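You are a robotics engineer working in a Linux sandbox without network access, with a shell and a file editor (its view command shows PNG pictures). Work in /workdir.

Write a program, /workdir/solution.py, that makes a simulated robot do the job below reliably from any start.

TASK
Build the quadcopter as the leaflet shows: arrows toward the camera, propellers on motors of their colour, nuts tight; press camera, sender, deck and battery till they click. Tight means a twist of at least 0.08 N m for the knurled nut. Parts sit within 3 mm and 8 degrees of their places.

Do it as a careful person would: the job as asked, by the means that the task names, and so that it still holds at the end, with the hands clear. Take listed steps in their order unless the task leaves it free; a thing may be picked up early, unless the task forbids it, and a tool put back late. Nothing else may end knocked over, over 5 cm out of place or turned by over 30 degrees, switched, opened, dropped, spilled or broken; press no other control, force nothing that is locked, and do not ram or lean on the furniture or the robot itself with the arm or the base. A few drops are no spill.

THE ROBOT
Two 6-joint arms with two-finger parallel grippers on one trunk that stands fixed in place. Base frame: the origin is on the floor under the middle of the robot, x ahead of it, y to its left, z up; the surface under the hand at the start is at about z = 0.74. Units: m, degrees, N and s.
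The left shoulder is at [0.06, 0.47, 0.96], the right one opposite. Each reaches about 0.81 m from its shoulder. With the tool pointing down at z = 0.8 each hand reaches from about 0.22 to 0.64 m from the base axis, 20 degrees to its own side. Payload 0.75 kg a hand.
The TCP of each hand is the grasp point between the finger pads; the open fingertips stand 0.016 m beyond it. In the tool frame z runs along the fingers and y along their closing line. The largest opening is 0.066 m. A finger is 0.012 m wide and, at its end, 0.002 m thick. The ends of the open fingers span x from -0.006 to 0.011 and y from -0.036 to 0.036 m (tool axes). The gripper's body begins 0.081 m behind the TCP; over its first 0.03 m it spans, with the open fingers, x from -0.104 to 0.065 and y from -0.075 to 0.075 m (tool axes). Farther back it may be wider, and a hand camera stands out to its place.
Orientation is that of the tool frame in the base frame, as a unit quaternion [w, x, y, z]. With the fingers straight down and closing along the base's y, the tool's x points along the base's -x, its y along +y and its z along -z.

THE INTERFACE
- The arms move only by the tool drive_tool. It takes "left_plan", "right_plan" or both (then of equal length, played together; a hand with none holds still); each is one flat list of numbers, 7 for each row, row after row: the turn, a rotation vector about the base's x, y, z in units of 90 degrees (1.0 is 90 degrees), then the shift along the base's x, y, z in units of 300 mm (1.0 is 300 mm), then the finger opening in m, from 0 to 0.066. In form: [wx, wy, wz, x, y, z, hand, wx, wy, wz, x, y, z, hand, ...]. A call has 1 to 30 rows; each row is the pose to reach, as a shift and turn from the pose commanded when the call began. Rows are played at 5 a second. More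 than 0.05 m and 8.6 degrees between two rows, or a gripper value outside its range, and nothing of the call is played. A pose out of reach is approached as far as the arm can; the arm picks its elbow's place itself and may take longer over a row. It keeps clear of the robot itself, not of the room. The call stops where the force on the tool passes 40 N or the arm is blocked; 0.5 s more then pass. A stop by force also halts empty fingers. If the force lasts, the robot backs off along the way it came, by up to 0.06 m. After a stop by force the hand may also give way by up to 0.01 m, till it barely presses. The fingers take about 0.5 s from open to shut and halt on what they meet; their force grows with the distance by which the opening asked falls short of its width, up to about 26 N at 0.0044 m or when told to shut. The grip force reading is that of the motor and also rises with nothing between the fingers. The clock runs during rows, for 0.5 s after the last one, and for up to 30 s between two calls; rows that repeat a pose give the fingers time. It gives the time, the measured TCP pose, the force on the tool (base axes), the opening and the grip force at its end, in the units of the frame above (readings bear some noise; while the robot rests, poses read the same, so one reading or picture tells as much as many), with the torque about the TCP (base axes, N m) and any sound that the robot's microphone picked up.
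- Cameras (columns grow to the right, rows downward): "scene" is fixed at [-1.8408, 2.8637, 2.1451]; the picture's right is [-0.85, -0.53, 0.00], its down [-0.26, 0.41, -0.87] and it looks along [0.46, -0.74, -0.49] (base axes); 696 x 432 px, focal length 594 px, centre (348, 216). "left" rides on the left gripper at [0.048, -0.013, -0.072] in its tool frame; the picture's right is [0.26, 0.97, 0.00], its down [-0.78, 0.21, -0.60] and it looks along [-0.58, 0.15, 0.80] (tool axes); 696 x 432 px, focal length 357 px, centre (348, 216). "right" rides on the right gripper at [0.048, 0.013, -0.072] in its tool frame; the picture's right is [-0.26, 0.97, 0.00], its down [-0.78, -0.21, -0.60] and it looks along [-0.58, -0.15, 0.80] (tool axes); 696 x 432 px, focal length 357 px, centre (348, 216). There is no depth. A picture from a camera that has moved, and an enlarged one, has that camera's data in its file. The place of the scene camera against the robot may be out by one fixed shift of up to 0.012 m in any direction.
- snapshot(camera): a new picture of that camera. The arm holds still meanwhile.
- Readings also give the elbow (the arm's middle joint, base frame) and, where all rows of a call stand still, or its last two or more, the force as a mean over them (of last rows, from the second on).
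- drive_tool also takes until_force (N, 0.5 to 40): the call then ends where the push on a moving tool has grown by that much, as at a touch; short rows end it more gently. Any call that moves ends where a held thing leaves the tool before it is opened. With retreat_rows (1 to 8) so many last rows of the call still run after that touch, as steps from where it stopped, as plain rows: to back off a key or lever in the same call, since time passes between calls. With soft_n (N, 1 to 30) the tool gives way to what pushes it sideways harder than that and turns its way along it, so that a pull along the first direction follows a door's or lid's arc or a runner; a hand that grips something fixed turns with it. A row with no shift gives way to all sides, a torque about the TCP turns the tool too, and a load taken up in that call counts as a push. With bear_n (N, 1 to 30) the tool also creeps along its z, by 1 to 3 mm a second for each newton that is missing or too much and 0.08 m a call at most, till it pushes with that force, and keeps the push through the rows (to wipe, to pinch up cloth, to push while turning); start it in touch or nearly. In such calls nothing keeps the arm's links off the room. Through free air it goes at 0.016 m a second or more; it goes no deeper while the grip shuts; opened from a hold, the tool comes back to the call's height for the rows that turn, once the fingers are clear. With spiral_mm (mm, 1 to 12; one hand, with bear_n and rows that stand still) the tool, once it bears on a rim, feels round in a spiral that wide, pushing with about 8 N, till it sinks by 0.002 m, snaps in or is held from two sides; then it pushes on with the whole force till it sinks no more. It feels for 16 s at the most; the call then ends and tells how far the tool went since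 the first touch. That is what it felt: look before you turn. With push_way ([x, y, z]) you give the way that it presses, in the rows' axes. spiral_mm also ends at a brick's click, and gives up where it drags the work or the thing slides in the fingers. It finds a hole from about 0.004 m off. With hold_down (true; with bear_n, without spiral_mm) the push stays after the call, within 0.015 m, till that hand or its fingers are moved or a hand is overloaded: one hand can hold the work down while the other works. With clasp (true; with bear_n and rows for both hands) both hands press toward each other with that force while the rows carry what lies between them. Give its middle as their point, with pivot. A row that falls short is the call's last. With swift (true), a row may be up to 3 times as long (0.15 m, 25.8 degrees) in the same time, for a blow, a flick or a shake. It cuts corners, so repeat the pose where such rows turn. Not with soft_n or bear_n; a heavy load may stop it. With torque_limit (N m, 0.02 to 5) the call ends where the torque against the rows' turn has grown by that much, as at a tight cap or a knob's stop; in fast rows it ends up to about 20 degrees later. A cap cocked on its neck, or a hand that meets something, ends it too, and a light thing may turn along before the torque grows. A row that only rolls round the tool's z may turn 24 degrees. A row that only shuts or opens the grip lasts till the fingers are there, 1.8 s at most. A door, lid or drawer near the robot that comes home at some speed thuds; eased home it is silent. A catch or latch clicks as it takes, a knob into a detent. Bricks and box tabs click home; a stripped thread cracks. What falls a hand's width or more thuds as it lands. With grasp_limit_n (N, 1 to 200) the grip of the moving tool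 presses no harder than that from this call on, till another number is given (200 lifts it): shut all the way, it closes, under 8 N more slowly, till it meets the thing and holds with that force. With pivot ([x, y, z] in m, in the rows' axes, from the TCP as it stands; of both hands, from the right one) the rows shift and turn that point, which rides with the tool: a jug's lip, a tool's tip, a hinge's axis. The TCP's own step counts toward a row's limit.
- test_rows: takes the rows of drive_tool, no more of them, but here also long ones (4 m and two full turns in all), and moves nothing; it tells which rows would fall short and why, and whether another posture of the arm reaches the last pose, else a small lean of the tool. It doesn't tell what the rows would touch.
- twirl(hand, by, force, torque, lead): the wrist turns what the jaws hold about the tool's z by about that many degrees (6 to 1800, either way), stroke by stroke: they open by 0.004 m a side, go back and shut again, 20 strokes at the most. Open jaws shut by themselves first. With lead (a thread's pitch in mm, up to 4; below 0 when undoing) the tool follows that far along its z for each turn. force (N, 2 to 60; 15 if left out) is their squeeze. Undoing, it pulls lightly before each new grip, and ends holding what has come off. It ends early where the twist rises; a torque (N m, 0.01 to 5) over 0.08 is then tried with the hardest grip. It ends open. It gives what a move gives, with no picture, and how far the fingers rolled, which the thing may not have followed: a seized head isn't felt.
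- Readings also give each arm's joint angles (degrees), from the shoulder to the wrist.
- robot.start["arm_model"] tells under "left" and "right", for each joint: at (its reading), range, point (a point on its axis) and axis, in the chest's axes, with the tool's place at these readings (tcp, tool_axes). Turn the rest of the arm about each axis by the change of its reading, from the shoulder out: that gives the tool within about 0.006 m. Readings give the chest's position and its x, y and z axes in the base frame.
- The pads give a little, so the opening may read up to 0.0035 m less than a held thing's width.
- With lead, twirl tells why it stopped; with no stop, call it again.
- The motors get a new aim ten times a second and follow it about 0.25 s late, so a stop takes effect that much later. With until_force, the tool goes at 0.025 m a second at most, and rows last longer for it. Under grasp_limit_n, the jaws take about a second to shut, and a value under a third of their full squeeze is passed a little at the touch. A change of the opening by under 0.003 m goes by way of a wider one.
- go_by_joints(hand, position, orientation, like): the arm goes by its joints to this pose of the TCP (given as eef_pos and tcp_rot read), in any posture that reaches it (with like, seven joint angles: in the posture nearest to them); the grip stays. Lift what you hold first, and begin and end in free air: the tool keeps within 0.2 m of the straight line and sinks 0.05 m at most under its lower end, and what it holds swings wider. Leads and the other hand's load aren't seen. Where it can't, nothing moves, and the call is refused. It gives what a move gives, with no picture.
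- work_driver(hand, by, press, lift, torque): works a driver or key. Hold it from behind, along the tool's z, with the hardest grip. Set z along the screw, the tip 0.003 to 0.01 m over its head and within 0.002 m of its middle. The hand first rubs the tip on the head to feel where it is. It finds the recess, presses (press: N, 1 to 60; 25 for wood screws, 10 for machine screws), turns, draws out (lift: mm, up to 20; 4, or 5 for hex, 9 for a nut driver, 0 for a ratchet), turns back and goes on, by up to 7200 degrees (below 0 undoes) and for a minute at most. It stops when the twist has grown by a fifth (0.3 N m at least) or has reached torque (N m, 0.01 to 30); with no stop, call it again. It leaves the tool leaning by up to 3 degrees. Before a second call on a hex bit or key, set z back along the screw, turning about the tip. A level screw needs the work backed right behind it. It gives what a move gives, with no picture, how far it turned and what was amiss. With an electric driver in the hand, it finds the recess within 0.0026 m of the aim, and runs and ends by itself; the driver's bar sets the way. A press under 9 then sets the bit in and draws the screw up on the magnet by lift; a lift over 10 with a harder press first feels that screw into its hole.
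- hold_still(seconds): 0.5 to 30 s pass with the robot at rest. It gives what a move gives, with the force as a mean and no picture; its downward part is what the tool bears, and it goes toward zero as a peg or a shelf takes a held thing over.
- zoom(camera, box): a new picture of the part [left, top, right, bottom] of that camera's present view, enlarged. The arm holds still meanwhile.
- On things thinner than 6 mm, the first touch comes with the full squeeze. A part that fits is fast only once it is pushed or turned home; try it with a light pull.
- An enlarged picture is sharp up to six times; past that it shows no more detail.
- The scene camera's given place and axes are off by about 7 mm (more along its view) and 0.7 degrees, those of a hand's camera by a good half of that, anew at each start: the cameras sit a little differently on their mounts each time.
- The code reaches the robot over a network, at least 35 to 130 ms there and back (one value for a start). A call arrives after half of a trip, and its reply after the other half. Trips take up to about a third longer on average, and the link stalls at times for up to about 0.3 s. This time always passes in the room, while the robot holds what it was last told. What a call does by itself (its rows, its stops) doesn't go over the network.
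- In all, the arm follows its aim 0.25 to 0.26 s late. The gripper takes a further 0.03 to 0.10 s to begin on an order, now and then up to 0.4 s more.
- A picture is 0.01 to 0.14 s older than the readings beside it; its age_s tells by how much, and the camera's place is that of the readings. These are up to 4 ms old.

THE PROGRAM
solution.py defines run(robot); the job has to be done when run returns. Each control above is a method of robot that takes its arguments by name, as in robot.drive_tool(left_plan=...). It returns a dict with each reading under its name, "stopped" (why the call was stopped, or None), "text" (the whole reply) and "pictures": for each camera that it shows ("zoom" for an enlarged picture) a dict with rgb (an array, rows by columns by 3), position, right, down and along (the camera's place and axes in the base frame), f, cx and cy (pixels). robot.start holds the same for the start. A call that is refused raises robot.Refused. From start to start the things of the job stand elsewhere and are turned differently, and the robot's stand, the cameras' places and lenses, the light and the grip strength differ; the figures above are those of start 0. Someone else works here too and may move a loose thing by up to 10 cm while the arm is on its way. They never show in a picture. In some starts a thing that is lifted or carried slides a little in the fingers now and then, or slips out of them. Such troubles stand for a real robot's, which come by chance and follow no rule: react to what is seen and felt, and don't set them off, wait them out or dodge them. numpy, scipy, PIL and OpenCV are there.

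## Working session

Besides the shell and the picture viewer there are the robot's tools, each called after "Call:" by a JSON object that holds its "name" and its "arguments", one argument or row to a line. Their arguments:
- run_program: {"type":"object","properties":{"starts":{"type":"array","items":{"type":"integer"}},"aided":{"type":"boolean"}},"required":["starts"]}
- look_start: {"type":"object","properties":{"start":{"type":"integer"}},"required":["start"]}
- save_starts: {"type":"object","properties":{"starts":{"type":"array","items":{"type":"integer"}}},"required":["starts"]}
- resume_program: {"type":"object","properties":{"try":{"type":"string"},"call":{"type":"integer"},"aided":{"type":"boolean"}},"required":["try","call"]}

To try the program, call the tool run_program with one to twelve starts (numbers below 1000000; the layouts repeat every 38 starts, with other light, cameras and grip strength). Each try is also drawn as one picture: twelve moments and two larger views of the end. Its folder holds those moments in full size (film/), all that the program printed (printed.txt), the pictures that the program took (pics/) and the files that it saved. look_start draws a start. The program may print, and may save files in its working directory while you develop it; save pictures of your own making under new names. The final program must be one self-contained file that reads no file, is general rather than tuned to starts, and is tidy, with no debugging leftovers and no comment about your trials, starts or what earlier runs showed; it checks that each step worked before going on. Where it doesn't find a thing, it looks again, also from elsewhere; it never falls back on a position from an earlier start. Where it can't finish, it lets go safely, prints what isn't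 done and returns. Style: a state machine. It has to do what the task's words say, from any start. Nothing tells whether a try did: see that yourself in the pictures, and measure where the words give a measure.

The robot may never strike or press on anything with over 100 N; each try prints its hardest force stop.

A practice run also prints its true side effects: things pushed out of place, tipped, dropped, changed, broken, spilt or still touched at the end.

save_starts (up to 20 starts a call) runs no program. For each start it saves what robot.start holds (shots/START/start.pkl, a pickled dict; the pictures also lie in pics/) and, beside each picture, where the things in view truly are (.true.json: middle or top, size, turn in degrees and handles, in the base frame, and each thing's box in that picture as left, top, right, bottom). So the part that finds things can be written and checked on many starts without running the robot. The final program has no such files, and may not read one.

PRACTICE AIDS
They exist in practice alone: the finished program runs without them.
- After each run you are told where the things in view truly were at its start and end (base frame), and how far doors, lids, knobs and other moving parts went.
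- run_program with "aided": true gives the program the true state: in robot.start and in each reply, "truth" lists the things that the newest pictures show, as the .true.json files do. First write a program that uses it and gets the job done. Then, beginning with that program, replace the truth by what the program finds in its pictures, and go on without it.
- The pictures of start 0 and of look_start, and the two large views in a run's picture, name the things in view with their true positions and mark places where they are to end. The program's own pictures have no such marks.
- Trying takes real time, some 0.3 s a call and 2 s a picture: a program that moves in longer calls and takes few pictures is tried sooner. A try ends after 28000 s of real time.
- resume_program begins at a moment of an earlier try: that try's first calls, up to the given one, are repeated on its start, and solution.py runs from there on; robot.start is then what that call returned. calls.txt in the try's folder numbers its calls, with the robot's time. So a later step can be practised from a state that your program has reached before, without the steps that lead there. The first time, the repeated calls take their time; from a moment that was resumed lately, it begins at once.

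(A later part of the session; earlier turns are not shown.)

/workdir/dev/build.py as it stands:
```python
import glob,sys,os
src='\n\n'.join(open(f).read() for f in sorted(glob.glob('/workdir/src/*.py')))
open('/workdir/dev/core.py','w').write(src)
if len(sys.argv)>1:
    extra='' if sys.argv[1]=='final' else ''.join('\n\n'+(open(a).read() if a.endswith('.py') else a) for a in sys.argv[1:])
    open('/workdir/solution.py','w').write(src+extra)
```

Call:
{"name": "run_program", "arguments": {
  "starts": [200,201,202,203,204,205,206,207,208,209,210,211]
}}

```text
start 200: the program ran to its end; ended at 1276 s after 1081 calls; force stops 0; side effects: none; picture: runs/032_start200/film.png
truly, at the start (base frame, m): quadcopter frame middle [0.451, -0.09, 0.763], turned -16.0 degrees; red power board middle [0.36, 0.115, 0.754], turned 0.0 degrees; orange stack spacer middle [0.43, 0.115, 0.753], turned -90.0 degrees; blue flight board middle [0.5, 0.115, 0.754], turned -90.0 degrees; purple standoff middle [0.561, 0.3, 0.758], turned -101.0 degrees; purple standoff middle [0.324, 0.128, 0.749], turned -92.0 degrees; purple standoff middle [0.264, 0.151, 0.754], turned -62.0 degrees; purple standoff middle [0.45, 0.215, 0.758], turned 178.0 degrees; blue propeller middle [0.369, -0.438, 0.756], turned -82.0 degrees; blue propeller middle [0.567, -0.432, 0.756], turned -84.0 degrees; green propeller middle [0.435, -0.436, 0.756], turned -95.0 degrees; silver video sender middle [0.279, 0.188, 0.762], turned 158.0 degrees; top deck middle [0.475, 0.285, 0.755], turned 95.0 degrees; yellow flight battery middle [0.561, 0.194, 0.759], turned -164.0 degrees; knurled nut middle [0.303, -0.071, 0.746], turned -112.0 degrees; knurled nut middle [0.598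, -0.089, 0.746], turned -78.0 degrees
truly, at the end (base frame, m): quadcopter frame middle [0.39, -0.161, 0.763], turned 19.0 degrees; red power board middle [0.391, -0.161, 0.754], turned 20.0 degrees; orange stack spacer middle [0.391, -0.161, 0.759], turned -161.0 degrees; blue flight board middle [0.391, -0.161, 0.765], turned 19.0 degrees; purple standoff middle [0.359, -0.123, 0.765], turned -150.0 degrees; purple standoff middle [0.422, -0.198, 0.765], turned 72.0 degrees; purple standoff middle [0.391, -0.112, 0.765], turned -39.0 degrees; purple standoff middle [0.389, -0.21, 0.765], turned 162.0 degrees; blue propeller middle [0.34, -0.265, 0.774], turned 19.0 degrees; green propeller middle [0.286, -0.111, 0.774], turned -160.0 degrees; green propeller middle [0.495, -0.21, 0.774], turned -160.0 degrees; white flight camera middle [0.414, -0.226, 0.761], turned 20.0 degrees; silver video sender middle [0.369, -0.1, 0.773], turned -161.0 degrees; top deck middle [0.39, -0.161, 0.785], turned 19.0 degrees; yellow flight battery middle [0.39, -0.161, 0.797], turned -161.0 degrees; knurled nut middle [0.34, -0.265, 0.784], turned -27.0 degrees
The camera has clicked.
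The sender has clicked.
The deck has clicked.
A nut is tight at 0.13 N m.
A nut is tight at 0.16 N m.
A nut is tight at 0.13 N m.
A nut is tight at 0.15 N m.
The battery has clicked.
The quadcopter is built.

start 201: the program ran to its end; ended at 1589 s after 1293 calls; force stops 0; side effects: none; picture: runs/032_start201/film.png
truly, at the start (base frame, m): quadcopter frame middle [0.432, -0.079, 0.763], turned -58.0 degrees; red power board middle [0.345, 0.164, 0.754], turned -1.0 degrees; orange stack spacer middle [0.415, 0.163, 0.753], turned -91.0 degrees; blue flight board middle [0.485, 0.162, 0.754], turned -91.0 degrees; purple standoff middle [0.414, 0.39, 0.754], turned -73.0 degrees; purple standoff middle [0.434, 0.42, 0.754], turned 43.0 degrees; purple standoff middle [0.59, 0.07, 0.754], turned -54.0 degrees; blue propeller middle [0.375, -0.421, 0.756], turned -82.0 degrees; green propeller middle [0.507, -0.416, 0.756], turned -93.0 degrees; blue propeller middle [0.573, -0.413, 0.756], turned -84.0 degrees; green propeller middle [0.441, -0.418, 0.756], turned -95.0 degrees; white flight camera middle [0.64, 0.19, 0.75], turned 95.0 degrees; silver video sender middle [0.375, 0.421, 0.762], turned -72.0 degrees; top deck middle [0.497, 0.307, 0.757], turned -91.0 degrees; yellow flight battery middle [0.506, 0.232, 0.759], turned -91.0 degrees; knurled nut middle [0.459, -0.274, 0.75], turned 100.0 degrees
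truly, at the end (base frame, m): quadcopter frame middle [0.389, -0.02, 0.763], turned -99.0 degrees; red power board middle [0.39, -0.02, 0.754], turned -99.0 degrees; purple standoff middle [0.347, 0.004, 0.765], turned 119.0 degrees; purple standoff middle [0.437, -0.01, 0.765], turned -144.0 degrees; purple standoff middle [0.341, -0.03, 0.765], turned 162.0 degrees; blue propeller middle [0.321, 0.074, 0.774], turned 83.0 degrees; green propeller middle [0.483, 0.048, 0.774], turned 81.0 degrees; blue propeller middle [0.458, -0.114, 0.774], turned -99.0 degrees; green propeller middle [0.295, -0.088, 0.774], turned 80.0 degrees; white flight camera middle [0.321, -0.01, 0.761], turned -99.0 degrees; silver video sender middle [0.452, -0.03, 0.773], turned -99.0 degrees; top deck middle [0.389, -0.02, 0.785], turned 81.0 degrees; yellow flight battery middle [0.506, 0.232, 0.759], turned -91.0 degrees; knurled nut middle [0.321, 0.073, 0.784], turned 137.0 degrees; knurled nut middle [0.277, -0.128, 0.746], turned 29.0 degrees; knurled nut middle [0.295, -0.089, 0.784], turned -50.0 degrees
APPROACH: the camera is not where it was
The camera has clicked.
The sender has clicked.
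The deck has clicked.
GRASP: the nut is not where it was
A nut is tight at 0.13 N m.
A nut is tight at 0.14 N m.
A nut is tight at 0.14 N m.
There is no way to fit the nut as things lie.
APPROACH: the nut is not where it was
APPROACH: the nut is not where it was
GRASP: the fingers shut to 0.0 mm on the nut
There is no way to fit the nut as things lie.
Not done: nut, battery

start 202: the program ran to its end; ended at 476 s after 348 calls; force stops 0; side effects: none; picture: runs/032_start202/film.png
truly, at the start (base frame, m): quadcopter frame middle [0.475, -0.06, 0.763], turned -90.0 degrees; red power board middle [0.36, 0.165, 0.754], turned 0.0 degrees; orange stack spacer middle [0.43, 0.165, 0.753], turned -90.0 degrees; blue flight board middle [0.5, 0.165, 0.754], turned -90.0 degrees; purple standoff middle [0.277, 0.387, 0.754], turned -163.0 degrees; purple standoff middle [0.607, 0.094, 0.754], turned 172.0 degrees; purple standoff middle [0.423, 0.355, 0.758], turned -56.0 degrees; blue propeller middle [0.349, -0.404, 0.756], turned -85.0 degrees; green propeller middle [0.481, -0.406, 0.756], turned -96.0 degrees; blue propeller middle [0.547, -0.406, 0.756], turned -87.0 degrees; green propeller middle [0.415, -0.405, 0.756], turned -98.0 degrees; white flight camera middle [0.539, 0.071, 0.75], turned -147.0 degrees; silver video sender middle [0.349, 0.077, 0.762], turned 2.0 degrees; top deck middle [0.391, 0.433, 0.746], turned -117.0 degrees; yellow flight battery middle [0.562, 0.252, 0.759], turned -52.0 degrees; knurled nut middle [0.637, -0.43, 0.746], turned 59.0 degrees
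truly, at the end (base frame, m): quadcopter frame middle [0.381, -0.01, 0.763], turned -90.0 degrees; red power board middle [0.381, -0.01, 0.754], turned -90.0 degrees; orange stack spacer middle [0.43, 0.165, 0.753], turned -90.0 degrees; blue flight board middle [0.5, 0.165, 0.754], turned -90.0 degrees; purple standoff middle [0.423, 0.355, 0.758], turned -56.0 degrees; blue propeller middle [0.349, -0.404, 0.756], turned -85.0 degrees; green propeller middle [0.481, -0.406, 0.756], turned -96.0 degrees; blue propeller middle [0.547, -0.406, 0.756], turned -87.0 degrees; green propeller middle [0.415, -0.405, 0.756], turned -98.0 degrees; silver video sender middle [0.349, 0.077, 0.762], turned 2.0 degrees; top deck middle [0.391, 0.433, 0.746], turned -117.0 degrees; yellow flight battery middle [0.562, 0.252, 0.759], turned -52.0 degrees; knurled nut middle [0.637, -0.43, 0.746], turned 59.0 degrees; grey propeller tray middle [0.448, -0.38, 0.749], turned -91.0 degrees; grey electronics tray middle [0.455, 0.235, 0.747], turned -90.0 degrees; teal junior t-shirt middle [0.666, 0.5, 0.778], its own corners (two of the hem, then the upper outer ends) [[0.659, 0.476, 0.773], [0.691, 0.498, 0.746], [0.607, 0.523, 0.745], [0.761, 0.56, 0.745]], the middle of its top edge [0.681, 0.569, 0.746], 17% lying open
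APPROACH: the spacer is not where it was
APPROACH: the spacer is not where it was
APPROACH: the spacer is not where it was
Not done: spacer, flight board, camera, sender, standoff, standoff, standoff, standoff, deck, blue propeller, green propeller, blue propeller, green propeller, nut, nut, nut, nut, battery

start 203: the program ran to its end; ended at 1257 s after 1053 calls; force stops 0; side effects: none; picture: runs/032_start203/film.png
truly, at the start (base frame, m): quadcopter frame middle [0.471, -0.047, 0.763], turned -79.0 degrees; red power board middle [0.36, 0.165, 0.754], turned 0.0 degrees; orange stack spacer middle [0.43, 0.165, 0.753], turned -90.0 degrees; blue flight board middle [0.5, 0.165, 0.754], turned -90.0 degrees; purple standoff middle [0.348, 0.116, 0.758], turned -105.0 degrees; purple standoff middle [0.413, 0.413, 0.754], turned -105.0 degrees; purple standoff middle [0.635, 0.214, 0.754], turned 81.0 degrees; blue propeller middle [0.356, -0.38, 0.756], turned -84.0 degrees; green propeller middle [0.488, -0.38, 0.756], turned -95.0 degrees; blue propeller middle [0.554, -0.38, 0.756], turned -86.0 degrees; green propeller middle [0.422, -0.38, 0.756], turned -97.0 degrees; white flight camera middle [0.302, -0.008, 0.75], turned 168.0 degrees; silver video sender middle [0.338, 0.407, 0.762], turned 104.0 degrees; top deck middle [0.386, 0.225, 0.75], turned -95.0 degrees; yellow flight battery middle [0.52, 0.235, 0.759], turned -90.0 degrees; knurled nut middle [0.516, -0.238, 0.75], turned 72.0 degrees
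truly, at the end (base frame, m): quadcopter frame middle [0.36, -0.005, 0.763], turned -4.0 degrees; red power board middle [0.36, -0.004, 0.754], turned -4.0 degrees; orange stack spacer middle [0.36, -0.005, 0.759], turned 176.0 degrees; blue flight board middle [0.36, -0.005, 0.765], turned -4.0 degrees; purple standoff middle [0.34, -0.049, 0.765], turned 28.0 degrees; purple standoff middle [0.346, 0.042, 0.765], turned -158.0 degrees; purple standoff middle [0.374, -0.052, 0.765], turned 44.0 degrees; blue propeller middle [0.273, -0.081, 0.774], turned 177.0 degrees; green propeller middle [0.283, 0.083, 0.774], turned -4.0 degrees; blue propeller middle [0.447, 0.072, 0.774], turned -4.0 degrees; green propeller middle [0.436, -0.092, 0.774], turned 177.0 degrees; white flight camera middle [0.355, -0.073, 0.761], turned -4.0 degrees; silver video sender middle [0.364, 0.059, 0.773], turned 176.0 degrees; top deck middle [0.36, -0.005, 0.785], turned 176.0 degrees; yellow flight battery middle [0.36, -0.005, 0.797], turned 176.0 degrees; knurled nut middle [0.283, 0.083, 0.784], turned 51.0 degrees
The camera has clicked.
The sender has clicked.
The deck has clicked.
A nut is tight at 0.16 N m.
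A nut is tight at 0.16 N m.
A nut is tight at 0.22 N m.
A nut is tight at 0.21 N m.
The battery has clicked.
The quadcopter is built.

start 204: the program ran to its end; ended at 1253 s after 1059 calls; force stops 0; side effects: none; picture: runs/032_start204/film.png
truly, at the start (base frame, m): quadcopter frame middle [0.471, -0.022, 0.763], turned -139.0 degrees; red power board middle [0.41, 0.215, 0.754], turned 0.0 degrees; orange stack spacer middle [0.48, 0.215, 0.753], turned -90.0 degrees; blue flight board middle [0.55, 0.215, 0.754], turned -90.0 degrees; purple standoff middle [0.313, 0.126, 0.754], turned 75.0 degrees; purple standoff middle [0.335, 0.238, 0.745], turned -49.0 degrees; purple standoff middle [0.476, 0.434, 0.754], turned -164.0 degrees; purple standoff middle [0.327, 0.395, 0.754], turned 130.0 degrees; blue propeller middle [0.398, -0.343, 0.756], turned -82.0 degrees; green propeller middle [0.53, -0.339, 0.756], turned -93.0 degrees; blue propeller middle [0.596, -0.337, 0.756], turned -84.0 degrees; green propeller middle [0.464, -0.341, 0.756], turned -95.0 degrees; white flight camera middle [0.339, 0.315, 0.75], turned -17.0 degrees; silver video sender middle [0.5, 0.281, 0.766], turned 0.0 degrees; top deck middle [0.56, 0.36, 0.757], turned -90.0 degrees; yellow flight battery middle [0.597, 0.285, 0.759], turned 130.0 degrees
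truly, at the end (base frame, m): quadcopter frame middle [0.434, -0.021, 0.763], turned 76.0 degrees; red power board middle [0.434, -0.02, 0.754], turned 76.0 degrees; orange stack spacer middle [0.434, -0.02, 0.759], turned -14.0 degrees; blue flight board middle [0.434, -0.021, 0.765], turned 76.0 degrees; purple standoff middle [0.483, -0.015, 0.765], turned -128.0 degrees; purple standoff middle [0.394, 0.007, 0.765], turned 127.0 degrees; blue propeller middle [0.375, 0.079, 0.774], turned -104.0 degrees; green propeller middle [0.335, -0.08, 0.774], turned 76.0 degrees; blue propeller middle [0.493, -0.12, 0.774], turned -104.0 degrees; green propeller middle [0.534, 0.039, 0.774], turned -104.0 degrees; white flight camera middle [0.501, -0.038, 0.761], turned 76.0 degrees; silver video sender middle [0.372, -0.005, 0.773], turned -104.0 degrees; top deck middle [0.434, -0.021, 0.785], turned 76.0 degrees; yellow flight battery middle [0.434, -0.021, 0.797], turned 76.0 degrees; knurled nut middle [0.534, 0.038, 0.784], turned -175.0 degrees; knurled nut middle [0.375, 0.079, 0.784], turned -7.0 degrees
The camera has clicked.
The sender has clicked.
The deck has clicked.
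A nut is tight at 0.21 N m.
A nut is tight at 0.20 N m.
A nut is tight at 0.12 N m.
A nut is tight at 0.19 N m.
The battery has clicked.
The quadcopter is built.

start 205: the program ran to its end; ended at 1275 s after 1091 calls; force stops 0; side effects: none; picture: runs/032_start205/film.png
truly, at the start (base frame, m): quadcopter frame middle [0.441, -0.031, 0.763], turned -102.0 degrees; red power board middle [0.36, 0.215, 0.754], turned 0.0 degrees; orange stack spacer middle [0.43, 0.215, 0.753], turned -90.0 degrees; blue flight board middle [0.5, 0.215, 0.754], turned -90.0 degrees; purple standoff middle [0.63, 0.247, 0.754], turned -151.0 degrees; purple standoff middle [0.5, 0.142, 0.754], turned -158.0 degrees; purple standoff middle [0.416, 0.308, 0.758], turned 151.0 degrees; purple standoff middle [0.313, 0.398, 0.758], turned -138.0 degrees; blue propeller middle [0.347, -0.347, 0.756], turned -83.0 degrees; green propeller middle [0.479, -0.345, 0.756], turned -94.0 degrees; blue propeller middle [0.545, -0.344, 0.756], turned -85.0 degrees; green propeller middle [0.413, -0.346, 0.756], turned -96.0 degrees; white flight camera middle [0.337, 0.117, 0.75], turned 165.0 degrees; silver video sender middle [0.433, 0.117, 0.762], turned -41.0 degrees; top deck middle [0.51, 0.36, 0.757], turned -90.0 degrees; yellow flight battery middle [0.486, 0.269, 0.759], turned 89.0 degrees
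truly, at the end (base frame, m): quadcopter frame middle [0.372, 0.006, 0.763], turned -89.0 degrees; red power board middle [0.372, 0.006, 0.754], turned -89.0 degrees; orange stack spacer middle [0.372, 0.007, 0.759], turned -179.0 degrees; blue flight board middle [0.372, 0.006, 0.765], turned -89.0 degrees; purple standoff middle [0.417, 0.025, 0.765], turned -152.0 degrees; purple standoff middle [0.325, 0.023, 0.765], turned 175.0 degrees; blue propeller middle [0.455, -0.074, 0.774], turned -89.0 degrees; green propeller middle [0.452, 0.09, 0.774], turned -89.0 degrees; blue propeller middle [0.288, 0.087, 0.774], turned -89.0 degrees; green propeller middle [0.292, -0.077, 0.774], turned -88.0 degrees; white flight camera middle [0.303, 0.005, 0.761], turned -89.0 degrees; silver video sender middle [0.436, 0.007, 0.773], turned -89.0 degrees; top deck middle [0.372, 0.006, 0.785], turned -89.0 degrees; yellow flight battery middle [0.372, 0.006, 0.797], turned 91.0 degrees; knurled nut middle [0.452, 0.09, 0.784], turned -57.0 degrees; knurled nut middle [0.291, -0.077, 0.784], turned 35.0 degrees
The camera has clicked.
The sender has clicked.
CARRY: the deck slipped out of the fingers
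The deck has clicked.
GRASP: the green propeller is not where it was
A nut is tight at 0.13 N m.
A nut is tight at 0.19 N m.
A nut is tight at 0.14 N m.
A nut is tight at 0.12 N m.
The battery has clicked.
The quadcopter is built.

start 206: the program ran to its end; ended at 1338 s after 1134 calls; force stops 0; side effects: none; picture: runs/032_start206/film.png
truly, at the start (base frame, m): quadcopter frame middle [0.545, -0.044, 0.763], turned -60.0 degrees; red power board middle [0.41, 0.165, 0.754], turned 0.0 degrees; orange stack spacer middle [0.48, 0.165, 0.753], turned -90.0 degrees; blue flight board middle [0.55, 0.165, 0.754], turned -90.0 degrees; purple standoff middle [0.449, 0.311, 0.758], turned 150.0 degrees; purple standoff middle [0.418, 0.205, 0.758], turned 164.0 degrees; purple standoff middle [0.323, 0.271, 0.754], turned 135.0 degrees; purple standoff middle [0.565, 0.269, 0.758], turned 13.0 degrees; blue propeller middle [0.406, -0.38, 0.756], turned -84.0 degrees; green propeller middle [0.538, -0.38, 0.756], turned -95.0 degrees; blue propeller middle [0.604, -0.38, 0.756], turned -86.0 degrees; green propeller middle [0.472, -0.38, 0.756], turned -97.0 degrees; white flight camera middle [0.575, 0.342, 0.754], turned 116.0 degrees; silver video sender middle [0.679, 0.155, 0.762], turned -86.0 degrees; top deck middle [0.485, 0.412, 0.746], turned -85.0 degrees; yellow flight battery middle [0.345, 0.076, 0.755], turned -110.0 degrees
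truly, at the end (base frame, m): quadcopter frame middle [0.458, -0.122, 0.763], turned 90.0 degrees; red power board middle [0.458, -0.122, 0.754], turned 90.0 degrees; orange stack spacer middle [0.457, -0.122, 0.759], turned -91.0 degrees; purple standoff middle [0.412, -0.139, 0.765], turned -22.0 degrees; purple standoff middle [0.412, -0.105, 0.765], turned -65.0 degrees; blue propeller middle [0.376, -0.04, 0.774], turned 92.0 degrees; green propeller middle [0.375, -0.204, 0.774], turned -90.0 degrees; blue propeller middle [0.539, -0.204, 0.774], turned -90.0 degrees; green propeller middle [0.54, -0.04, 0.774], turned -89.0 degrees; silver video sender middle [0.394, -0.122, 0.773], turned -90.0 degrees; top deck middle [0.458, -0.122, 0.785], turned 90.0 degrees; yellow flight battery middle [0.458, -0.122, 0.797], turned 90.0 degrees; knurled nut middle [0.54, -0.041, 0.784], turned -171.0 degrees; knurled nut middle [0.375, -0.204, 0.784], turned -109.0 degrees; knurled nut middle [0.376, -0.04, 0.784], turned 148.0 degrees; knurled nut middle [0.539, -0.205, 0.784], turned 25.0 degrees
The camera has clicked.
The sender has clicked.
The deck has clicked.
GRASP: something is in the way of the hand
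RECOVER: something is in the way of the hand
RECOVER: something is in the way of the hand
RECOVER: something is in the way of the hand
RECOVER: something is in the way of the hand
A nut is tight at 0.13 N m.
A nut is tight at 0.17 N m.
A nut is tight at 0.13 N m.
A nut is tight at 0.16 N m.
The battery has clicked.
The quadcopter is built.

start 207: the program ran to its end; ended at 1335 s after 1109 calls; force stops 0; side effects: none; picture: runs/032_start207/film.png
truly, at the start (base frame, m): quadcopter frame middle [0.485, -0.102, 0.763], turned -93.0 degrees; red power board middle [0.36, 0.115, 0.754], turned 0.0 degrees; orange stack spacer middle [0.43, 0.115, 0.753], turned -90.0 degrees; blue flight board middle [0.5, 0.115, 0.754], turned -90.0 degrees; purple standoff middle [0.346, -0.011, 0.754], turned 164.0 degrees; purple standoff middle [0.397, 0.334, 0.754], turned 24.0 degrees; purple standoff middle [0.455, 0.154, 0.758], turned -20.0 degrees; green propeller middle [0.488, -0.43, 0.756], turned -95.0 degrees; blue propeller middle [0.554, -0.43, 0.756], turned -86.0 degrees; green propeller middle [0.422, -0.43, 0.756], turned -97.0 degrees; silver video sender middle [0.434, 0.379, 0.762], turned 180.0 degrees; top deck middle [0.51, 0.26, 0.757], turned -90.0 degrees; yellow flight battery middle [0.52, 0.185, 0.759], turned -90.0 degrees; knurled nut middle [0.564, -0.311, 0.75], turned -30.0 degrees; knurled nut middle [0.634, -0.462, 0.746], turned -15.0 degrees; grey propeller tray middle [0.455, -0.405, 0.749], turned -90.0 degrees
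truly, at the end (base frame, m): quadcopter frame middle [0.389, -0.159, 0.763], turned 78.0 degrees; red power board middle [0.388, -0.159, 0.754], turned 78.0 degrees; purple standoff middle [0.347, -0.133, 0.765], turned -135.0 degrees; purple standoff middle [0.43, -0.185, 0.765], turned -49.0 degrees; purple standoff middle [0.34, -0.166, 0.765], turned 132.0 degrees; blue propeller middle [0.453, -0.256, 0.774], turned -101.0 degrees; green propeller middle [0.292, -0.223, 0.774], turned -101.0 degrees; blue propeller middle [0.325, -0.062, 0.774], turned -101.0 degrees; green propeller middle [0.485, -0.095, 0.774], turned -102.0 degrees; white flight camera middle [0.456, -0.173, 0.761], turned 79.0 degrees; silver video sender middle [0.326, -0.146, 0.773], turned -103.0 degrees; top deck middle [0.389, -0.159, 0.785], turned -102.0 degrees; yellow flight battery middle [0.389, -0.159, 0.797], turned 79.0 degrees; knurled nut middle [0.292, -0.223, 0.784], turned -64.0 degrees; knurled nut middle [0.485, -0.095, 0.784], turned 114.0 degrees; knurled nut middle [0.325, -0.062, 0.784], turned -20.0 degrees
The camera has clicked.
The sender has clicked.
The deck has clicked.
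A nut is tight at 0.18 N m.
A nut is tight at 0.19 N m.
A nut is tight at 0.20 N m.
A nut is tight at 0.14 N m.
The battery has clicked.
The quadcopter is built.

start 208: the program ran to its end; ended at 1253 s after 1084 calls; force stops 0; side effects: none; picture: runs/032_start208/film.png
truly, at the start (base frame, m): quadcopter frame middle [0.475, -0.11, 0.763], turned -90.0 degrees; red power board middle [0.36, 0.115, 0.754], turned 0.0 degrees; orange stack spacer middle [0.43, 0.115, 0.753], turned -90.0 degrees; blue flight board middle [0.5, 0.115, 0.754], turned -90.0 degrees; purple standoff middle [0.412, 0.349, 0.754], turned -147.0 degrees; purple standoff middle [0.568, 0.068, 0.758], turned 37.0 degrees; purple standoff middle [0.52, 0.154, 0.758], turned -25.0 degrees; purple standoff middle [0.485, 0.045, 0.754], turned 136.0 degrees; blue propeller middle [0.36, -0.477, 0.756], turned -76.0 degrees; green propeller middle [0.491, -0.459, 0.756], turned -87.0 degrees; blue propeller middle [0.556, -0.449, 0.756], turned -78.0 degrees; green propeller middle [0.425, -0.468, 0.756], turned -89.0 degrees; silver video sender middle [0.396, 0.023, 0.762], turned -153.0 degrees; top deck middle [0.51, 0.26, 0.757], turned -90.0 degrees; yellow flight battery middle [0.286, 0.185, 0.755], turned 178.0 degrees; knurled nut middle [0.35, -0.253, 0.746], turned 116.0 degrees
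truly, at the end (base frame, m): quadcopter frame middle [0.417, -0.181, 0.763], turned -161.0 degrees; red power board middle [0.417, -0.181, 0.754], turned -161.0 degrees; orange stack spacer middle [0.417, -0.18, 0.759], turned 109.0 degrees; blue flight board middle [0.417, -0.181, 0.765], turned -161.0 degrees; purple standoff middle [0.386, -0.143, 0.765], turned 108.0 degrees; purple standoff middle [0.416, -0.23, 0.765], turned -63.0 degrees; purple standoff middle [0.418, -0.132, 0.765], turned -168.0 degrees; purple standoff middle [0.448, -0.219, 0.765], turned 26.0 degrees; blue propeller middle [0.467, -0.076, 0.774], turned 19.0 degrees; green propeller middle [0.522, -0.231, 0.774], turned 20.0 degrees; blue propeller middle [0.367, -0.285, 0.774], turned 19.0 degrees; green propeller middle [0.313, -0.13, 0.774], turned -160.0 degrees; white flight camera middle [0.394, -0.116, 0.761], turned -160.0 degrees; silver video sender middle [0.438, -0.241, 0.773], turned -161.0 degrees; top deck middle [0.417, -0.181, 0.785], turned -161.0 degrees; yellow flight battery middle [0.417, -0.181, 0.797], turned -161.0 degrees
The camera has clicked.
The sender has clicked.
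The deck has clicked.
A nut is tight at 0.12 N m.
A nut is tight at 0.17 N m.
A nut is tight at 0.13 N m.
A nut is tight at 0.16 N m.
The battery has clicked.
The quadcopter is built.

start 209: the program ran to its end; ended at 1182 s after 1009 calls; force stops 0; side effects: none; picture: runs/032_start209/film.png
truly, at the start (base frame, m): quadcopter frame middle [0.487, -0.06, 0.763], turned -67.0 degrees; red power board middle [0.36, 0.165, 0.754], turned 0.0 degrees; orange stack spacer middle [0.43, 0.165, 0.753], turned -90.0 degrees; blue flight board middle [0.5, 0.165, 0.754], turned -90.0 degrees; purple standoff middle [0.3, 0.16, 0.754], turned 22.0 degrees; purple standoff middle [0.582, 0.214, 0.758], turned -58.0 degrees; purple standoff middle [0.279, 0.259, 0.754], turned 74.0 degrees; purple standoff middle [0.457, 0.09, 0.754], turned -179.0 degrees; blue propeller middle [0.353, -0.398, 0.756], turned -83.0 degrees; green propeller middle [0.485, -0.395, 0.756], turned -94.0 degrees; blue propeller middle [0.551, -0.393, 0.756], turned -85.0 degrees; green propeller middle [0.419, -0.396, 0.756], turned -96.0 degrees; white flight camera middle [0.289, 0.358, 0.75], turned -159.0 degrees; silver video sender middle [0.279, 0.196, 0.762], turned 69.0 degrees; top deck middle [0.366, 0.295, 0.756], turned -93.0 degrees; yellow flight battery middle [0.52, 0.235, 0.759], turned -90.0 degrees
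truly, at the end (base frame, m): quadcopter frame middle [0.353, -0.033, 0.763], turned -93.0 degrees; red power board middle [0.354, -0.033, 0.754], turned -93.0 degrees; orange stack spacer middle [0.353, -0.033, 0.759], turned 177.0 degrees; blue flight board middle [0.354, -0.033, 0.765], turned -93.0 degrees; purple standoff middle [0.308, -0.013, 0.765], turned 5.0 degrees; purple standoff middle [0.4, -0.018, 0.765], turned -61.0 degrees; purple standoff middle [0.399, -0.052, 0.765], turned -155.0 degrees; blue propeller middle [0.275, 0.053, 0.774], turned -93.0 degrees; green propeller middle [0.439, 0.045, 0.774], turned 87.0 degrees; blue propeller middle [0.431, -0.119, 0.774], turned -93.0 degrees; green propeller middle [0.267, -0.11, 0.774], turned -93.0 degrees; white flight camera middle [0.284, -0.029, 0.761], turned -93.0 degrees; silver video sender middle [0.417, -0.036, 0.773], turned -94.0 degrees; top deck middle [0.353, -0.033, 0.785], turned 87.0 degrees; yellow flight battery middle [0.353, -0.033, 0.797], turned -93.0 degrees; knurled nut middle [0.267, -0.11, 0.784], turned -17.0 degrees
The camera has clicked.
The sender has clicked.
GRASP: the fingers did not get round the deck
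The deck has clicked.
A nut is tight at 0.15 N m.
A nut is tight at 0.22 N m.
A nut is tight at 0.13 N m.
A nut is tight at 0.16 N m.
The battery has clicked.
The quadcopter is built.

start 210: the program ran to its end; ended at 1199 s after 1015 calls; force stops 0; side effects: none; picture: runs/032_start210/film.png
truly, at the start (base frame, m): quadcopter frame middle [0.501, -0.026, 0.763], turned 27.0 degrees; red power board middle [0.36, 0.215, 0.754], turned 0.0 degrees; orange stack spacer middle [0.43, 0.215, 0.753], turned -90.0 degrees; blue flight board middle [0.5, 0.215, 0.754], turned -90.0 degrees; purple standoff middle [0.557, 0.423, 0.754], turned -22.0 degrees; purple standoff middle [0.649, 0.241, 0.754], turned -149.0 degrees; blue propeller middle [0.372, -0.339, 0.756], turned -87.0 degrees; green propeller middle [0.504, -0.346, 0.756], turned -98.0 degrees; blue propeller middle [0.57, -0.35, 0.756], turned -89.0 degrees; green propeller middle [0.438, -0.342, 0.756], turned -100.0 degrees; white flight camera middle [0.456, 0.283, 0.754], turned 22.0 degrees; silver video sender middle [0.332, 0.098, 0.762], turned -95.0 degrees; top deck middle [0.333, 0.484, 0.746], turned -124.0 degrees; yellow flight battery middle [0.52, 0.285, 0.759], turned -90.0 degrees; knurled nut middle [0.413, -0.199, 0.75], turned 178.0 degrees; knurled nut middle [0.284, -0.177, 0.746], turned -152.0 degrees
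truly, at the end (base frame, m): quadcopter frame middle [0.375, 0.044, 0.763], turned -91.0 degrees; red power board middle [0.375, 0.044, 0.754], turned -92.0 degrees; orange stack spacer middle [0.375, 0.045, 0.759], turned -1.0 degrees; blue flight board middle [0.374, 0.045, 0.765], turned -91.0 degrees; purple standoff middle [0.421, 0.06, 0.765], turned 82.0 degrees; purple standoff middle [0.42, 0.027, 0.765], turned 37.0 degrees; purple standoff middle [0.329, 0.062, 0.765], turned 8.0 degrees; blue propeller middle [0.454, -0.039, 0.774], turned 88.0 degrees; green propeller middle [0.291, -0.036, 0.774], turned -92.0 degrees; blue propeller middle [0.294, 0.128, 0.774], turned 88.0 degrees; green propeller middle [0.458, 0.125, 0.774], turned 89.0 degrees; silver video sender middle [0.439, 0.043, 0.773], turned -91.0 degrees; top deck middle [0.375, 0.044, 0.785], turned 89.0 degrees; yellow flight battery middle [0.375, 0.044, 0.797], turned -91.0 degrees; knurled nut middle [0.291, -0.036, 0.784], turned -34.0 degrees; knurled nut middle [0.294, 0.128, 0.784], turned 87.0 degrees
The camera has clicked.
The sender has clicked.
The deck has clicked.
A nut is tight at 0.14 N m.
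A nut is tight at 0.15 N m.
A nut is tight at 0.21 N m.
A nut is tight at 0.14 N m.
The battery has clicked.
The quadcopter is built.

start 211: the program ran to its end; ended at 1239 s after 1088 calls; force stops 0; side effects: none; picture: runs/032_start211/film.png
truly, at the start (base frame, m): quadcopter frame middle [0.536, 0.051, 0.763], turned -107.0 degrees; red power board middle [0.42, 0.275, 0.754], turned 1.0 degrees; orange stack spacer middle [0.49, 0.277, 0.753], turned -89.0 degrees; blue flight board middle [0.56, 0.279, 0.754], turned -89.0 degrees; purple standoff middle [0.343, 0.262, 0.754], turned 102.0 degrees; purple standoff middle [0.462, 0.528, 0.754], turned 61.0 degrees; purple standoff middle [0.604, 0.283, 0.758], turned -107.0 degrees; purple standoff middle [0.306, 0.5, 0.754], turned -158.0 degrees; blue propeller middle [0.401, -0.28, 0.756], turned -84.0 degrees; green propeller middle [0.533, -0.28, 0.756], turned -95.0 degrees; blue propeller middle [0.599, -0.28, 0.756], turned -86.0 degrees; green propeller middle [0.467, -0.28, 0.756], turned -97.0 degrees; white flight camera middle [0.351, 0.168, 0.75], turned 53.0 degrees; silver video sender middle [0.38, 0.105, 0.762], turned -127.0 degrees; top deck middle [0.566, 0.424, 0.757], turned -89.0 degrees; yellow flight battery middle [0.578, 0.349, 0.759], turned -89.0 degrees
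truly, at the end (base frame, m): quadcopter frame middle [0.449, 0.034, 0.763], turned 29.0 degrees; red power board middle [0.449, 0.034, 0.754], turned 29.0 degrees; orange stack spacer middle [0.449, 0.034, 0.759], turned -61.0 degrees; blue flight board middle [0.449, 0.034, 0.765], turned 29.0 degrees; purple standoff middle [0.412, 0.066, 0.765], turned 124.0 degrees; purple standoff middle [0.457, -0.015, 0.765], turned -156.0 degrees; blue propeller middle [0.48, 0.146, 0.774], turned -150.0 degrees; green propeller middle [0.338, 0.065, 0.774], turned -150.0 degrees; blue propeller middle [0.418, -0.078, 0.774], turned 29.0 degrees; green propeller middle [0.561, 0.003, 0.774], turned 29.0 degrees; white flight camera middle [0.483, -0.026, 0.761], turned 30.0 degrees; silver video sender middle [0.418, 0.09, 0.773], turned 29.0 degrees; top deck middle [0.449, 0.034, 0.785], turned 29.0 degrees; yellow flight battery middle [0.449, 0.034, 0.797], turned -151.0 degrees; knurled nut middle [0.48, 0.146, 0.784], turned -140.0 degrees; knurled nut middle [0.337, 0.065, 0.784], turned -59.0 degrees
GRASP: the fingers did not get round the frame
The camera has clicked.
The sender has clicked.
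The deck has clicked.
A nut is tight at 0.15 N m.
A nut is tight at 0.14 N m.
GRASP: the nut is not where it was
A nut is tight at 0.13 N m.
A nut is tight at 0.13 N m.
The battery has clicked.
The quadcopter is built.
```

```bash
cd /workdir; grep -n snapshot runs/032_start202/calls.txt | awk '{printf "%s:%s ",$1,$2}' | sed 's/[0-9]*:\([0-9]*:\)/\1/g' | cut -c1-1500; echo; ls runs/032_start202/pics | grep png | sort -n | sed -n 50,80p | tr '\n' ' '; cat dev/mont.py
```

```text
6:7.6 8:9.4 10:10.8 12:12.4 14:13.8 16:15.6 18:17.2 20:18.7 22:20.7 24:22.4 26:24.0 29:29.4 31:31.1 33:32.8 35:34.4 37:35.8 39:37.6 41:39.1 43:40.7 45:42.6 47:44.2 49:45.8 51:52.4 53:55.9 55:57.9 57:60.1 59:63.5 61:65.7 64:73.8 66:77.9 68:79.6 70:81.3 72:85.5 74:88.8 76:123.2 78:125.0 80:126.4 82:128.0 84:129.4 86:131.2 88:132.8 90:134.4 92:136.2 94:138.2 96:139.8 99:145.6 101:147.4 103:148.8 105:150.4 107:151.8 109:153.6 111:155.3 113:157.0 115:159.1 117:160.7 119:162.5 121:176.6 123:178.1 127:181.0 130:183.8 132:187.6 142:197.2 145:205.1 147:206.8 149:208.4 152:211.2 154:214.9 156:216.7 158:217.9 160:219.2 162:221.0 164:222.2 166:228.9 168:230.2 173:236.1 176:245.2 179:249.7 181:254.2 183:257.6 185:260.0 187:269.4 189:271.3 191:272.7 193:274.3 195:275.8 197:277.6 199:279.2 201:280.8 203:282.6 205:284.2 207:285.8 210:291.1 212:292.9 214:294.4 216:296.0 218:297.4 220:299.3 222:300.9 224:302.5 226:304.3 228:305.9 230:307.5 233:322.7 235:324.5 237:325.9 239:327.5 241:328.9 243:330.6 245:332.3 247:333.9 249:335.9 251:337.5 253:339.1 256:344.8 258:346.6 260:348.0 262:349.6 264:351.0 266:352.8 268:354.4 270:356.1 272:358.0 274:359.6 276:361.2 279:377.8 281:380.1 284:384.2 286:388.4 288:391.6 290:394.2 292:400.2 294:402.1 296:403.6 298:405.2 300:406.6 302:408.5 304:410.1 306:411.6 308:413.6 310:415.6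 312:417.2 315:422.0 317:423.8 319:425.2 321:426.8 323:428.1 325:429.9 327:431.6 329:433.1 331:434.9 333:436.5 335:438.1 338:453.9 341:459.4 343:463.6 345:466.8 347:469.4 

119_right.png 121_right.png 123_right.png 125_right.png 128_right.png 130_right.png 132_right.png 134_right.png 136_right.png 139_right.png 142_right.png 144_right.png 148_right.png 151_right.png 154_right.png 164_right.png 168_left.png 170_left.png 172_left.png 175_left.png 178_left.png 180_left.png 182_left.png 184_left.png 186_left.png 188_left.png 191_left.png 193_left.png 198_left.png 202_left.png 205_left.png import sys,cv2,numpy as np
# mont.py out cols scale rot files...
out,cols,sc,rot=sys.argv[1],int(sys.argv[2]),float(sys.argv[3]),int(sys.argv[4])
ims=[]
for f in sys.argv[5:]:
    im=cv2.imread(f)
    if rot: im=im[::-1,::-1].copy()
    im=cv2.resize(im,(int(696*sc),int(432*sc)),interpolation=cv2.INTER_AREA)
    cv2.putText(im,f.split('/')[-1][:-4],(2,12),0,0.4,(255,255,0),1)
    ims.append(im)
while len(ims)%cols: ims.append(ims[0]*0)
cv2.imwrite(out,np.vstack([np.hstack(ims[i:i+cols]) for i in range(0,len(ims),cols)]))
```

```bash
cd /workdir; ls runs/032_start202/pics | grep png | sort -n | tr '\n' ' ' | sed 's/.png//g; s/_left/L/g; s/_right/R/g' | cut -c1-1500; echo; ls runs/032_start202/pics | wc -l; cat runs/032_start202/pics/205_left.json | head -30 | tr -d ' \n'
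```

```text
000L 000R 000_scene 007L 009L 012L 014L 016L 018L 021L 023L 025L 028L 030L 034R 036R 038R 041R 043R 045R 047R 050R 052R 054R 057R 060R 062R 065R 067R 070R 072R 076L 079L 081L 083L 086L 088L 091L 093L 095L 097L 099L 102L 104L 106L 108L 111L 113L 117R 119R 121R 123R 125R 128R 130R 132R 134R 136R 139R 142R 144R 148R 151R 154R 164R 168L 170L 172L 175L 178L 180L 182L 184L 186L 188L 191L 193L 198L 202L 205L 207L 210L 212L 214L 217L 219L 221L 223L 225L 227L 229L 231L 233L 236L 239R 241R 243R 245R 247R 249R 252R 254R 256R 258R 260R 264L 266L 268L 270L 272L 274L 276L 278L 280L 282L 285L 288R 290R 292R 294R 296R 298R 300R 302R 305R 307R 309R 313L 315L 318L 320L 322L 324L 327L 329L 331L 333L 335L 337L 339L 341L 343L 345L 347L 351R 353R 355R 357R 359R 361R 363R 365R 367R 369R 371R 375L 378L 380L 382L 384L 

320
{"position":[0.4286,0.4323,0.9965],"right":[-0.2742,-0.9537,0.1235],"down":[-0.9504,0.2884,0.1164],"along":[-0.1465,-0.0855,-0.9855],"f":357.0,"cx":348.0,"cy":216.0,"age_s":0.097}
```

```bash
cd /workdir/dev; P=../runs/032_start202/pics; python mont.py /tmp/m.png 2 0.9 0 $P/202_left.png $P/205_left.png $P/207_left.png $P/210_left.png; python build.py dbg.py
```

```text
(no output)
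```

View /tmp/m.png

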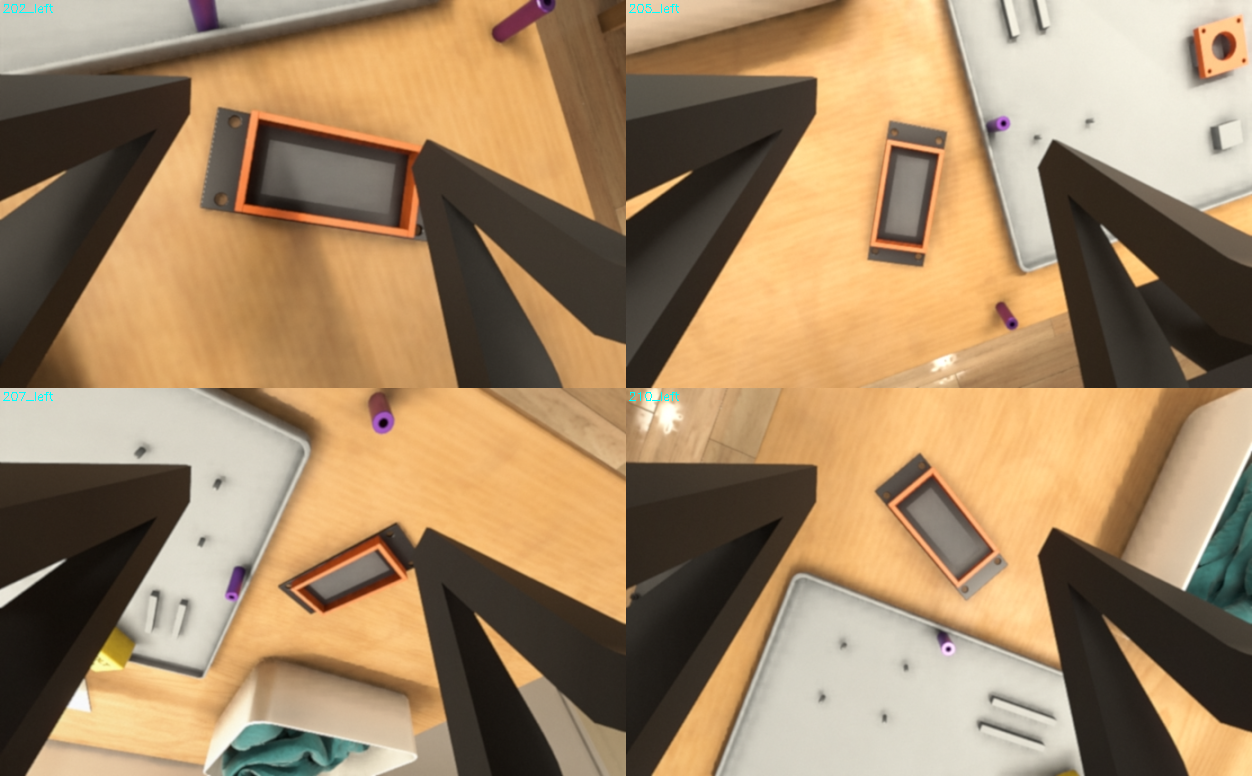

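```bash
cd /workdir; tail -3 solution.py | cut -c1-120
```

```text
    try: job.run()
    except Exception: traceback.print_exc(file=sys.stdout); print('CRASH',file=real)
    print('left',sum(not s.done for s in job.steps),f'{time.time()-t0:.0f}s cpu {time.process_time():.0f}',file=real)
```

Call:
{"name": "run_program", "arguments": {
  "starts": [201,202,206],
  "aided": true
}}

```text
start 201: the program ran to its end; ended at 1282 s after 1029 calls; force stops 0; side effects: none; picture: runs/033_start201/film.png
truly, at the start (base frame, m): quadcopter frame middle [0.432, -0.079, 0.763], turned -58.0 degrees; red power board middle [0.345, 0.164, 0.754], turned -1.0 degrees; orange stack spacer middle [0.415, 0.163, 0.753], turned -91.0 degrees; blue flight board middle [0.485, 0.162, 0.754], turned -91.0 degrees; purple standoff middle [0.414, 0.39, 0.754], turned -73.0 degrees; purple standoff middle [0.434, 0.42, 0.754], turned 43.0 degrees; purple standoff middle [0.59, 0.07, 0.754], turned -54.0 degrees; blue propeller middle [0.375, -0.421, 0.756], turned -82.0 degrees; green propeller middle [0.507, -0.416, 0.756], turned -93.0 degrees; blue propeller middle [0.573, -0.413, 0.756], turned -84.0 degrees; green propeller middle [0.441, -0.418, 0.756], turned -95.0 degrees; white flight camera middle [0.64, 0.19, 0.75], turned 95.0 degrees; silver video sender middle [0.375, 0.421, 0.762], turned -72.0 degrees; top deck middle [0.497, 0.307, 0.757], turned -91.0 degrees; yellow flight battery middle [0.506, 0.232, 0.759], turned -91.0 degrees; knurled nut middle [0.459, -0.274, 0.75], turned 100.0 degrees
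truly, at the end (base frame, m): quadcopter frame middle [0.379, -0.018, 0.763], turned 7.0 degrees; red power board middle [0.379, -0.018, 0.754], turned 7.0 degrees; orange stack spacer middle [0.379, -0.019, 0.759], turned -173.0 degrees; blue flight board middle [0.38, -0.018, 0.765], turned 7.0 degrees; purple standoff middle [0.368, -0.066, 0.765], turned -131.0 degrees; purple standoff middle [0.357, 0.026, 0.765], turned -36.0 degrees; blue propeller middle [0.308, -0.109, 0.774], turned -173.0 degrees; green propeller middle [0.289, 0.054, 0.774], turned -174.0 degrees; blue propeller middle [0.452, 0.073, 0.774], turned 7.0 degrees; green propeller middle [0.47, -0.09, 0.774], turned -174.0 degrees; white flight camera middle [0.387, -0.087, 0.761], turned 7.0 degrees; silver video sender middle [0.372, 0.045, 0.773], turned 6.0 degrees; top deck middle [0.379, -0.018, 0.785], turned -173.0 degrees; yellow flight battery middle [0.379, -0.018, 0.797], turned -174.0 degrees; knurled nut middle [0.307, -0.109, 0.784], turned -106.0 degrees; knurled nut middle [0.47, -0.09, 0.784], turned 63.0 degrees
left 0 2082s cpu 184

start 202: the program ran to its end; ended at 517 s after 347 calls; force stops 0; side effects: none; picture: runs/033_start202/film.png
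truly, at the start (base frame, m): quadcopter frame middle [0.475, -0.06, 0.763], turned -90.0 degrees; red power board middle [0.36, 0.165, 0.754], turned 0.0 degrees; orange stack spacer middle [0.43, 0.165, 0.753], turned -90.0 degrees; blue flight board middle [0.5, 0.165, 0.754], turned -90.0 degrees; purple standoff middle [0.277, 0.387, 0.754], turned -163.0 degrees; purple standoff middle [0.607, 0.094, 0.754], turned 172.0 degrees; purple standoff middle [0.423, 0.355, 0.758], turned -56.0 degrees; blue propeller middle [0.349, -0.404, 0.756], turned -85.0 degrees; green propeller middle [0.481, -0.406, 0.756], turned -96.0 degrees; blue propeller middle [0.547, -0.406, 0.756], turned -87.0 degrees; green propeller middle [0.415, -0.405, 0.756], turned -98.0 degrees; white flight camera middle [0.539, 0.071, 0.75], turned -147.0 degrees; silver video sender middle [0.349, 0.077, 0.762], turned 2.0 degrees; top deck middle [0.391, 0.433, 0.746], turned -117.0 degrees; yellow flight battery middle [0.562, 0.252, 0.759], turned -52.0 degrees; knurled nut middle [0.637, -0.43, 0.746], turned 59.0 degrees
truly, at the end (base frame, m): quadcopter frame middle [0.382, -0.01, 0.763], turned -90.0 degrees; red power board middle [0.382, -0.01, 0.754], turned -90.0 degrees; orange stack spacer middle [0.43, 0.165, 0.753], turned -90.0 degrees; blue flight board middle [0.5, 0.165, 0.754], turned -90.0 degrees; purple standoff middle [0.423, 0.355, 0.758], turned -56.0 degrees; blue propeller middle [0.349, -0.404, 0.756], turned -85.0 degrees; green propeller middle [0.481, -0.406, 0.756], turned -96.0 degrees; blue propeller middle [0.547, -0.406, 0.756], turned -87.0 degrees; green propeller middle [0.415, -0.405, 0.756], turned -98.0 degrees; silver video sender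 middle [0.349, 0.077, 0.762], turned 2.0 degrees; top deck middle [0.391, 0.433, 0.746], turned -117.0 degrees; yellow flight battery middle [0.562, 0.252, 0.759], turned -52.0 degrees; knurled nut middle [0.637, -0.43, 0.746], turned 59.0 degrees; grey propeller tray middle [0.448, -0.38, 0.749], turned -91.0 degrees; grey electronics tray middle [0.455, 0.235, 0.747], turned -90.0 degrees; teal junior t-shirt middle [0.666, 0.5, 0.778], its own corners (two of the hem, then the upper outer ends) [[0.659, 0.476, 0.773], [0.691, 0.498, 0.746], [0.607, 0.523, 0.745], [0.761, 0.56, 0.745]], the middle of its top edge [0.681, 0.569, 0.746], 17% lying open
left 18 821s cpu 252

start 206: the program ran to its end; ended at 1348 s after 1115 calls; force stops 0; side effects: none; picture: runs/033_start206/film.png
truly, at the start (base frame, m): quadcopter frame middle [0.545, -0.044, 0.763], turned -60.0 degrees; red power board middle [0.41, 0.165, 0.754], turned 0.0 degrees; orange stack spacer middle [0.48, 0.165, 0.753], turned -90.0 degrees; blue flight board middle [0.55, 0.165, 0.754], turned -90.0 degrees; purple standoff middle [0.449, 0.311, 0.758], turned 150.0 degrees; purple standoff middle [0.418, 0.205, 0.758], turned 164.0 degrees; purple standoff middle [0.323, 0.271, 0.754], turned 135.0 degrees; purple standoff middle [0.565, 0.269, 0.758], turned 13.0 degrees; blue propeller middle [0.406, -0.38, 0.756], turned -84.0 degrees; green propeller middle [0.538, -0.38, 0.756], turned -95.0 degrees; blue propeller middle [0.604, -0.38, 0.756], turned -86.0 degrees; green propeller middle [0.472, -0.38, 0.756], turned -97.0 degrees; white flight camera middle [0.575, 0.342, 0.754], turned 116.0 degrees; silver video sender middle [0.679, 0.155, 0.762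], turned -86.0 degrees; top deck middle [0.485, 0.412, 0.746], turned -85.0 degrees; yellow flight battery middle [0.345, 0.076, 0.755], turned -110.0 degrees
truly, at the end (base frame, m): quadcopter frame middle [0.459, -0.074, 0.763], turned -2.0 degrees; red power board middle [0.459, -0.075, 0.754], turned -2.0 degrees; orange stack spacer middle [0.459, -0.075, 0.759], turned 178.0 degrees; blue flight board middle [0.459, -0.075, 0.765], turned -2.0 degrees; purple standoff middle [0.44, -0.119, 0.765], turned -113.0 degrees; purple standoff middle [0.444, -0.028, 0.765], turned -114.0 degrees; purple standoff middle [0.478, -0.029, 0.765], turned -147.0 degrees; blue propeller middle [0.544, 0.004, 0.774], turned -2.0 degrees; green propeller middle [0.38, 0.011, 0.774], turned 178.0 degrees; blue propeller middle [0.374, -0.153, 0.774], turned -2.0 degrees; green propeller middle [0.538, -0.159, 0.774], turned -2.0 degrees; white flight camera middle [0.456, -0.143, 0.761], turned -3.0 degrees; silver video sender middle [0.461, -0.01, 0.773], turned 179.0 degrees; top deck middle [0.459, -0.074, 0.785], turned -2.0 degrees; yellow flight battery middle [0.459, -0.074, 0.797], turned 178.0 degrees; knurled nut middle [0.538, -0.159, 0.784], turned -114.0 degrees
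left 0 2274s cpu 135
```

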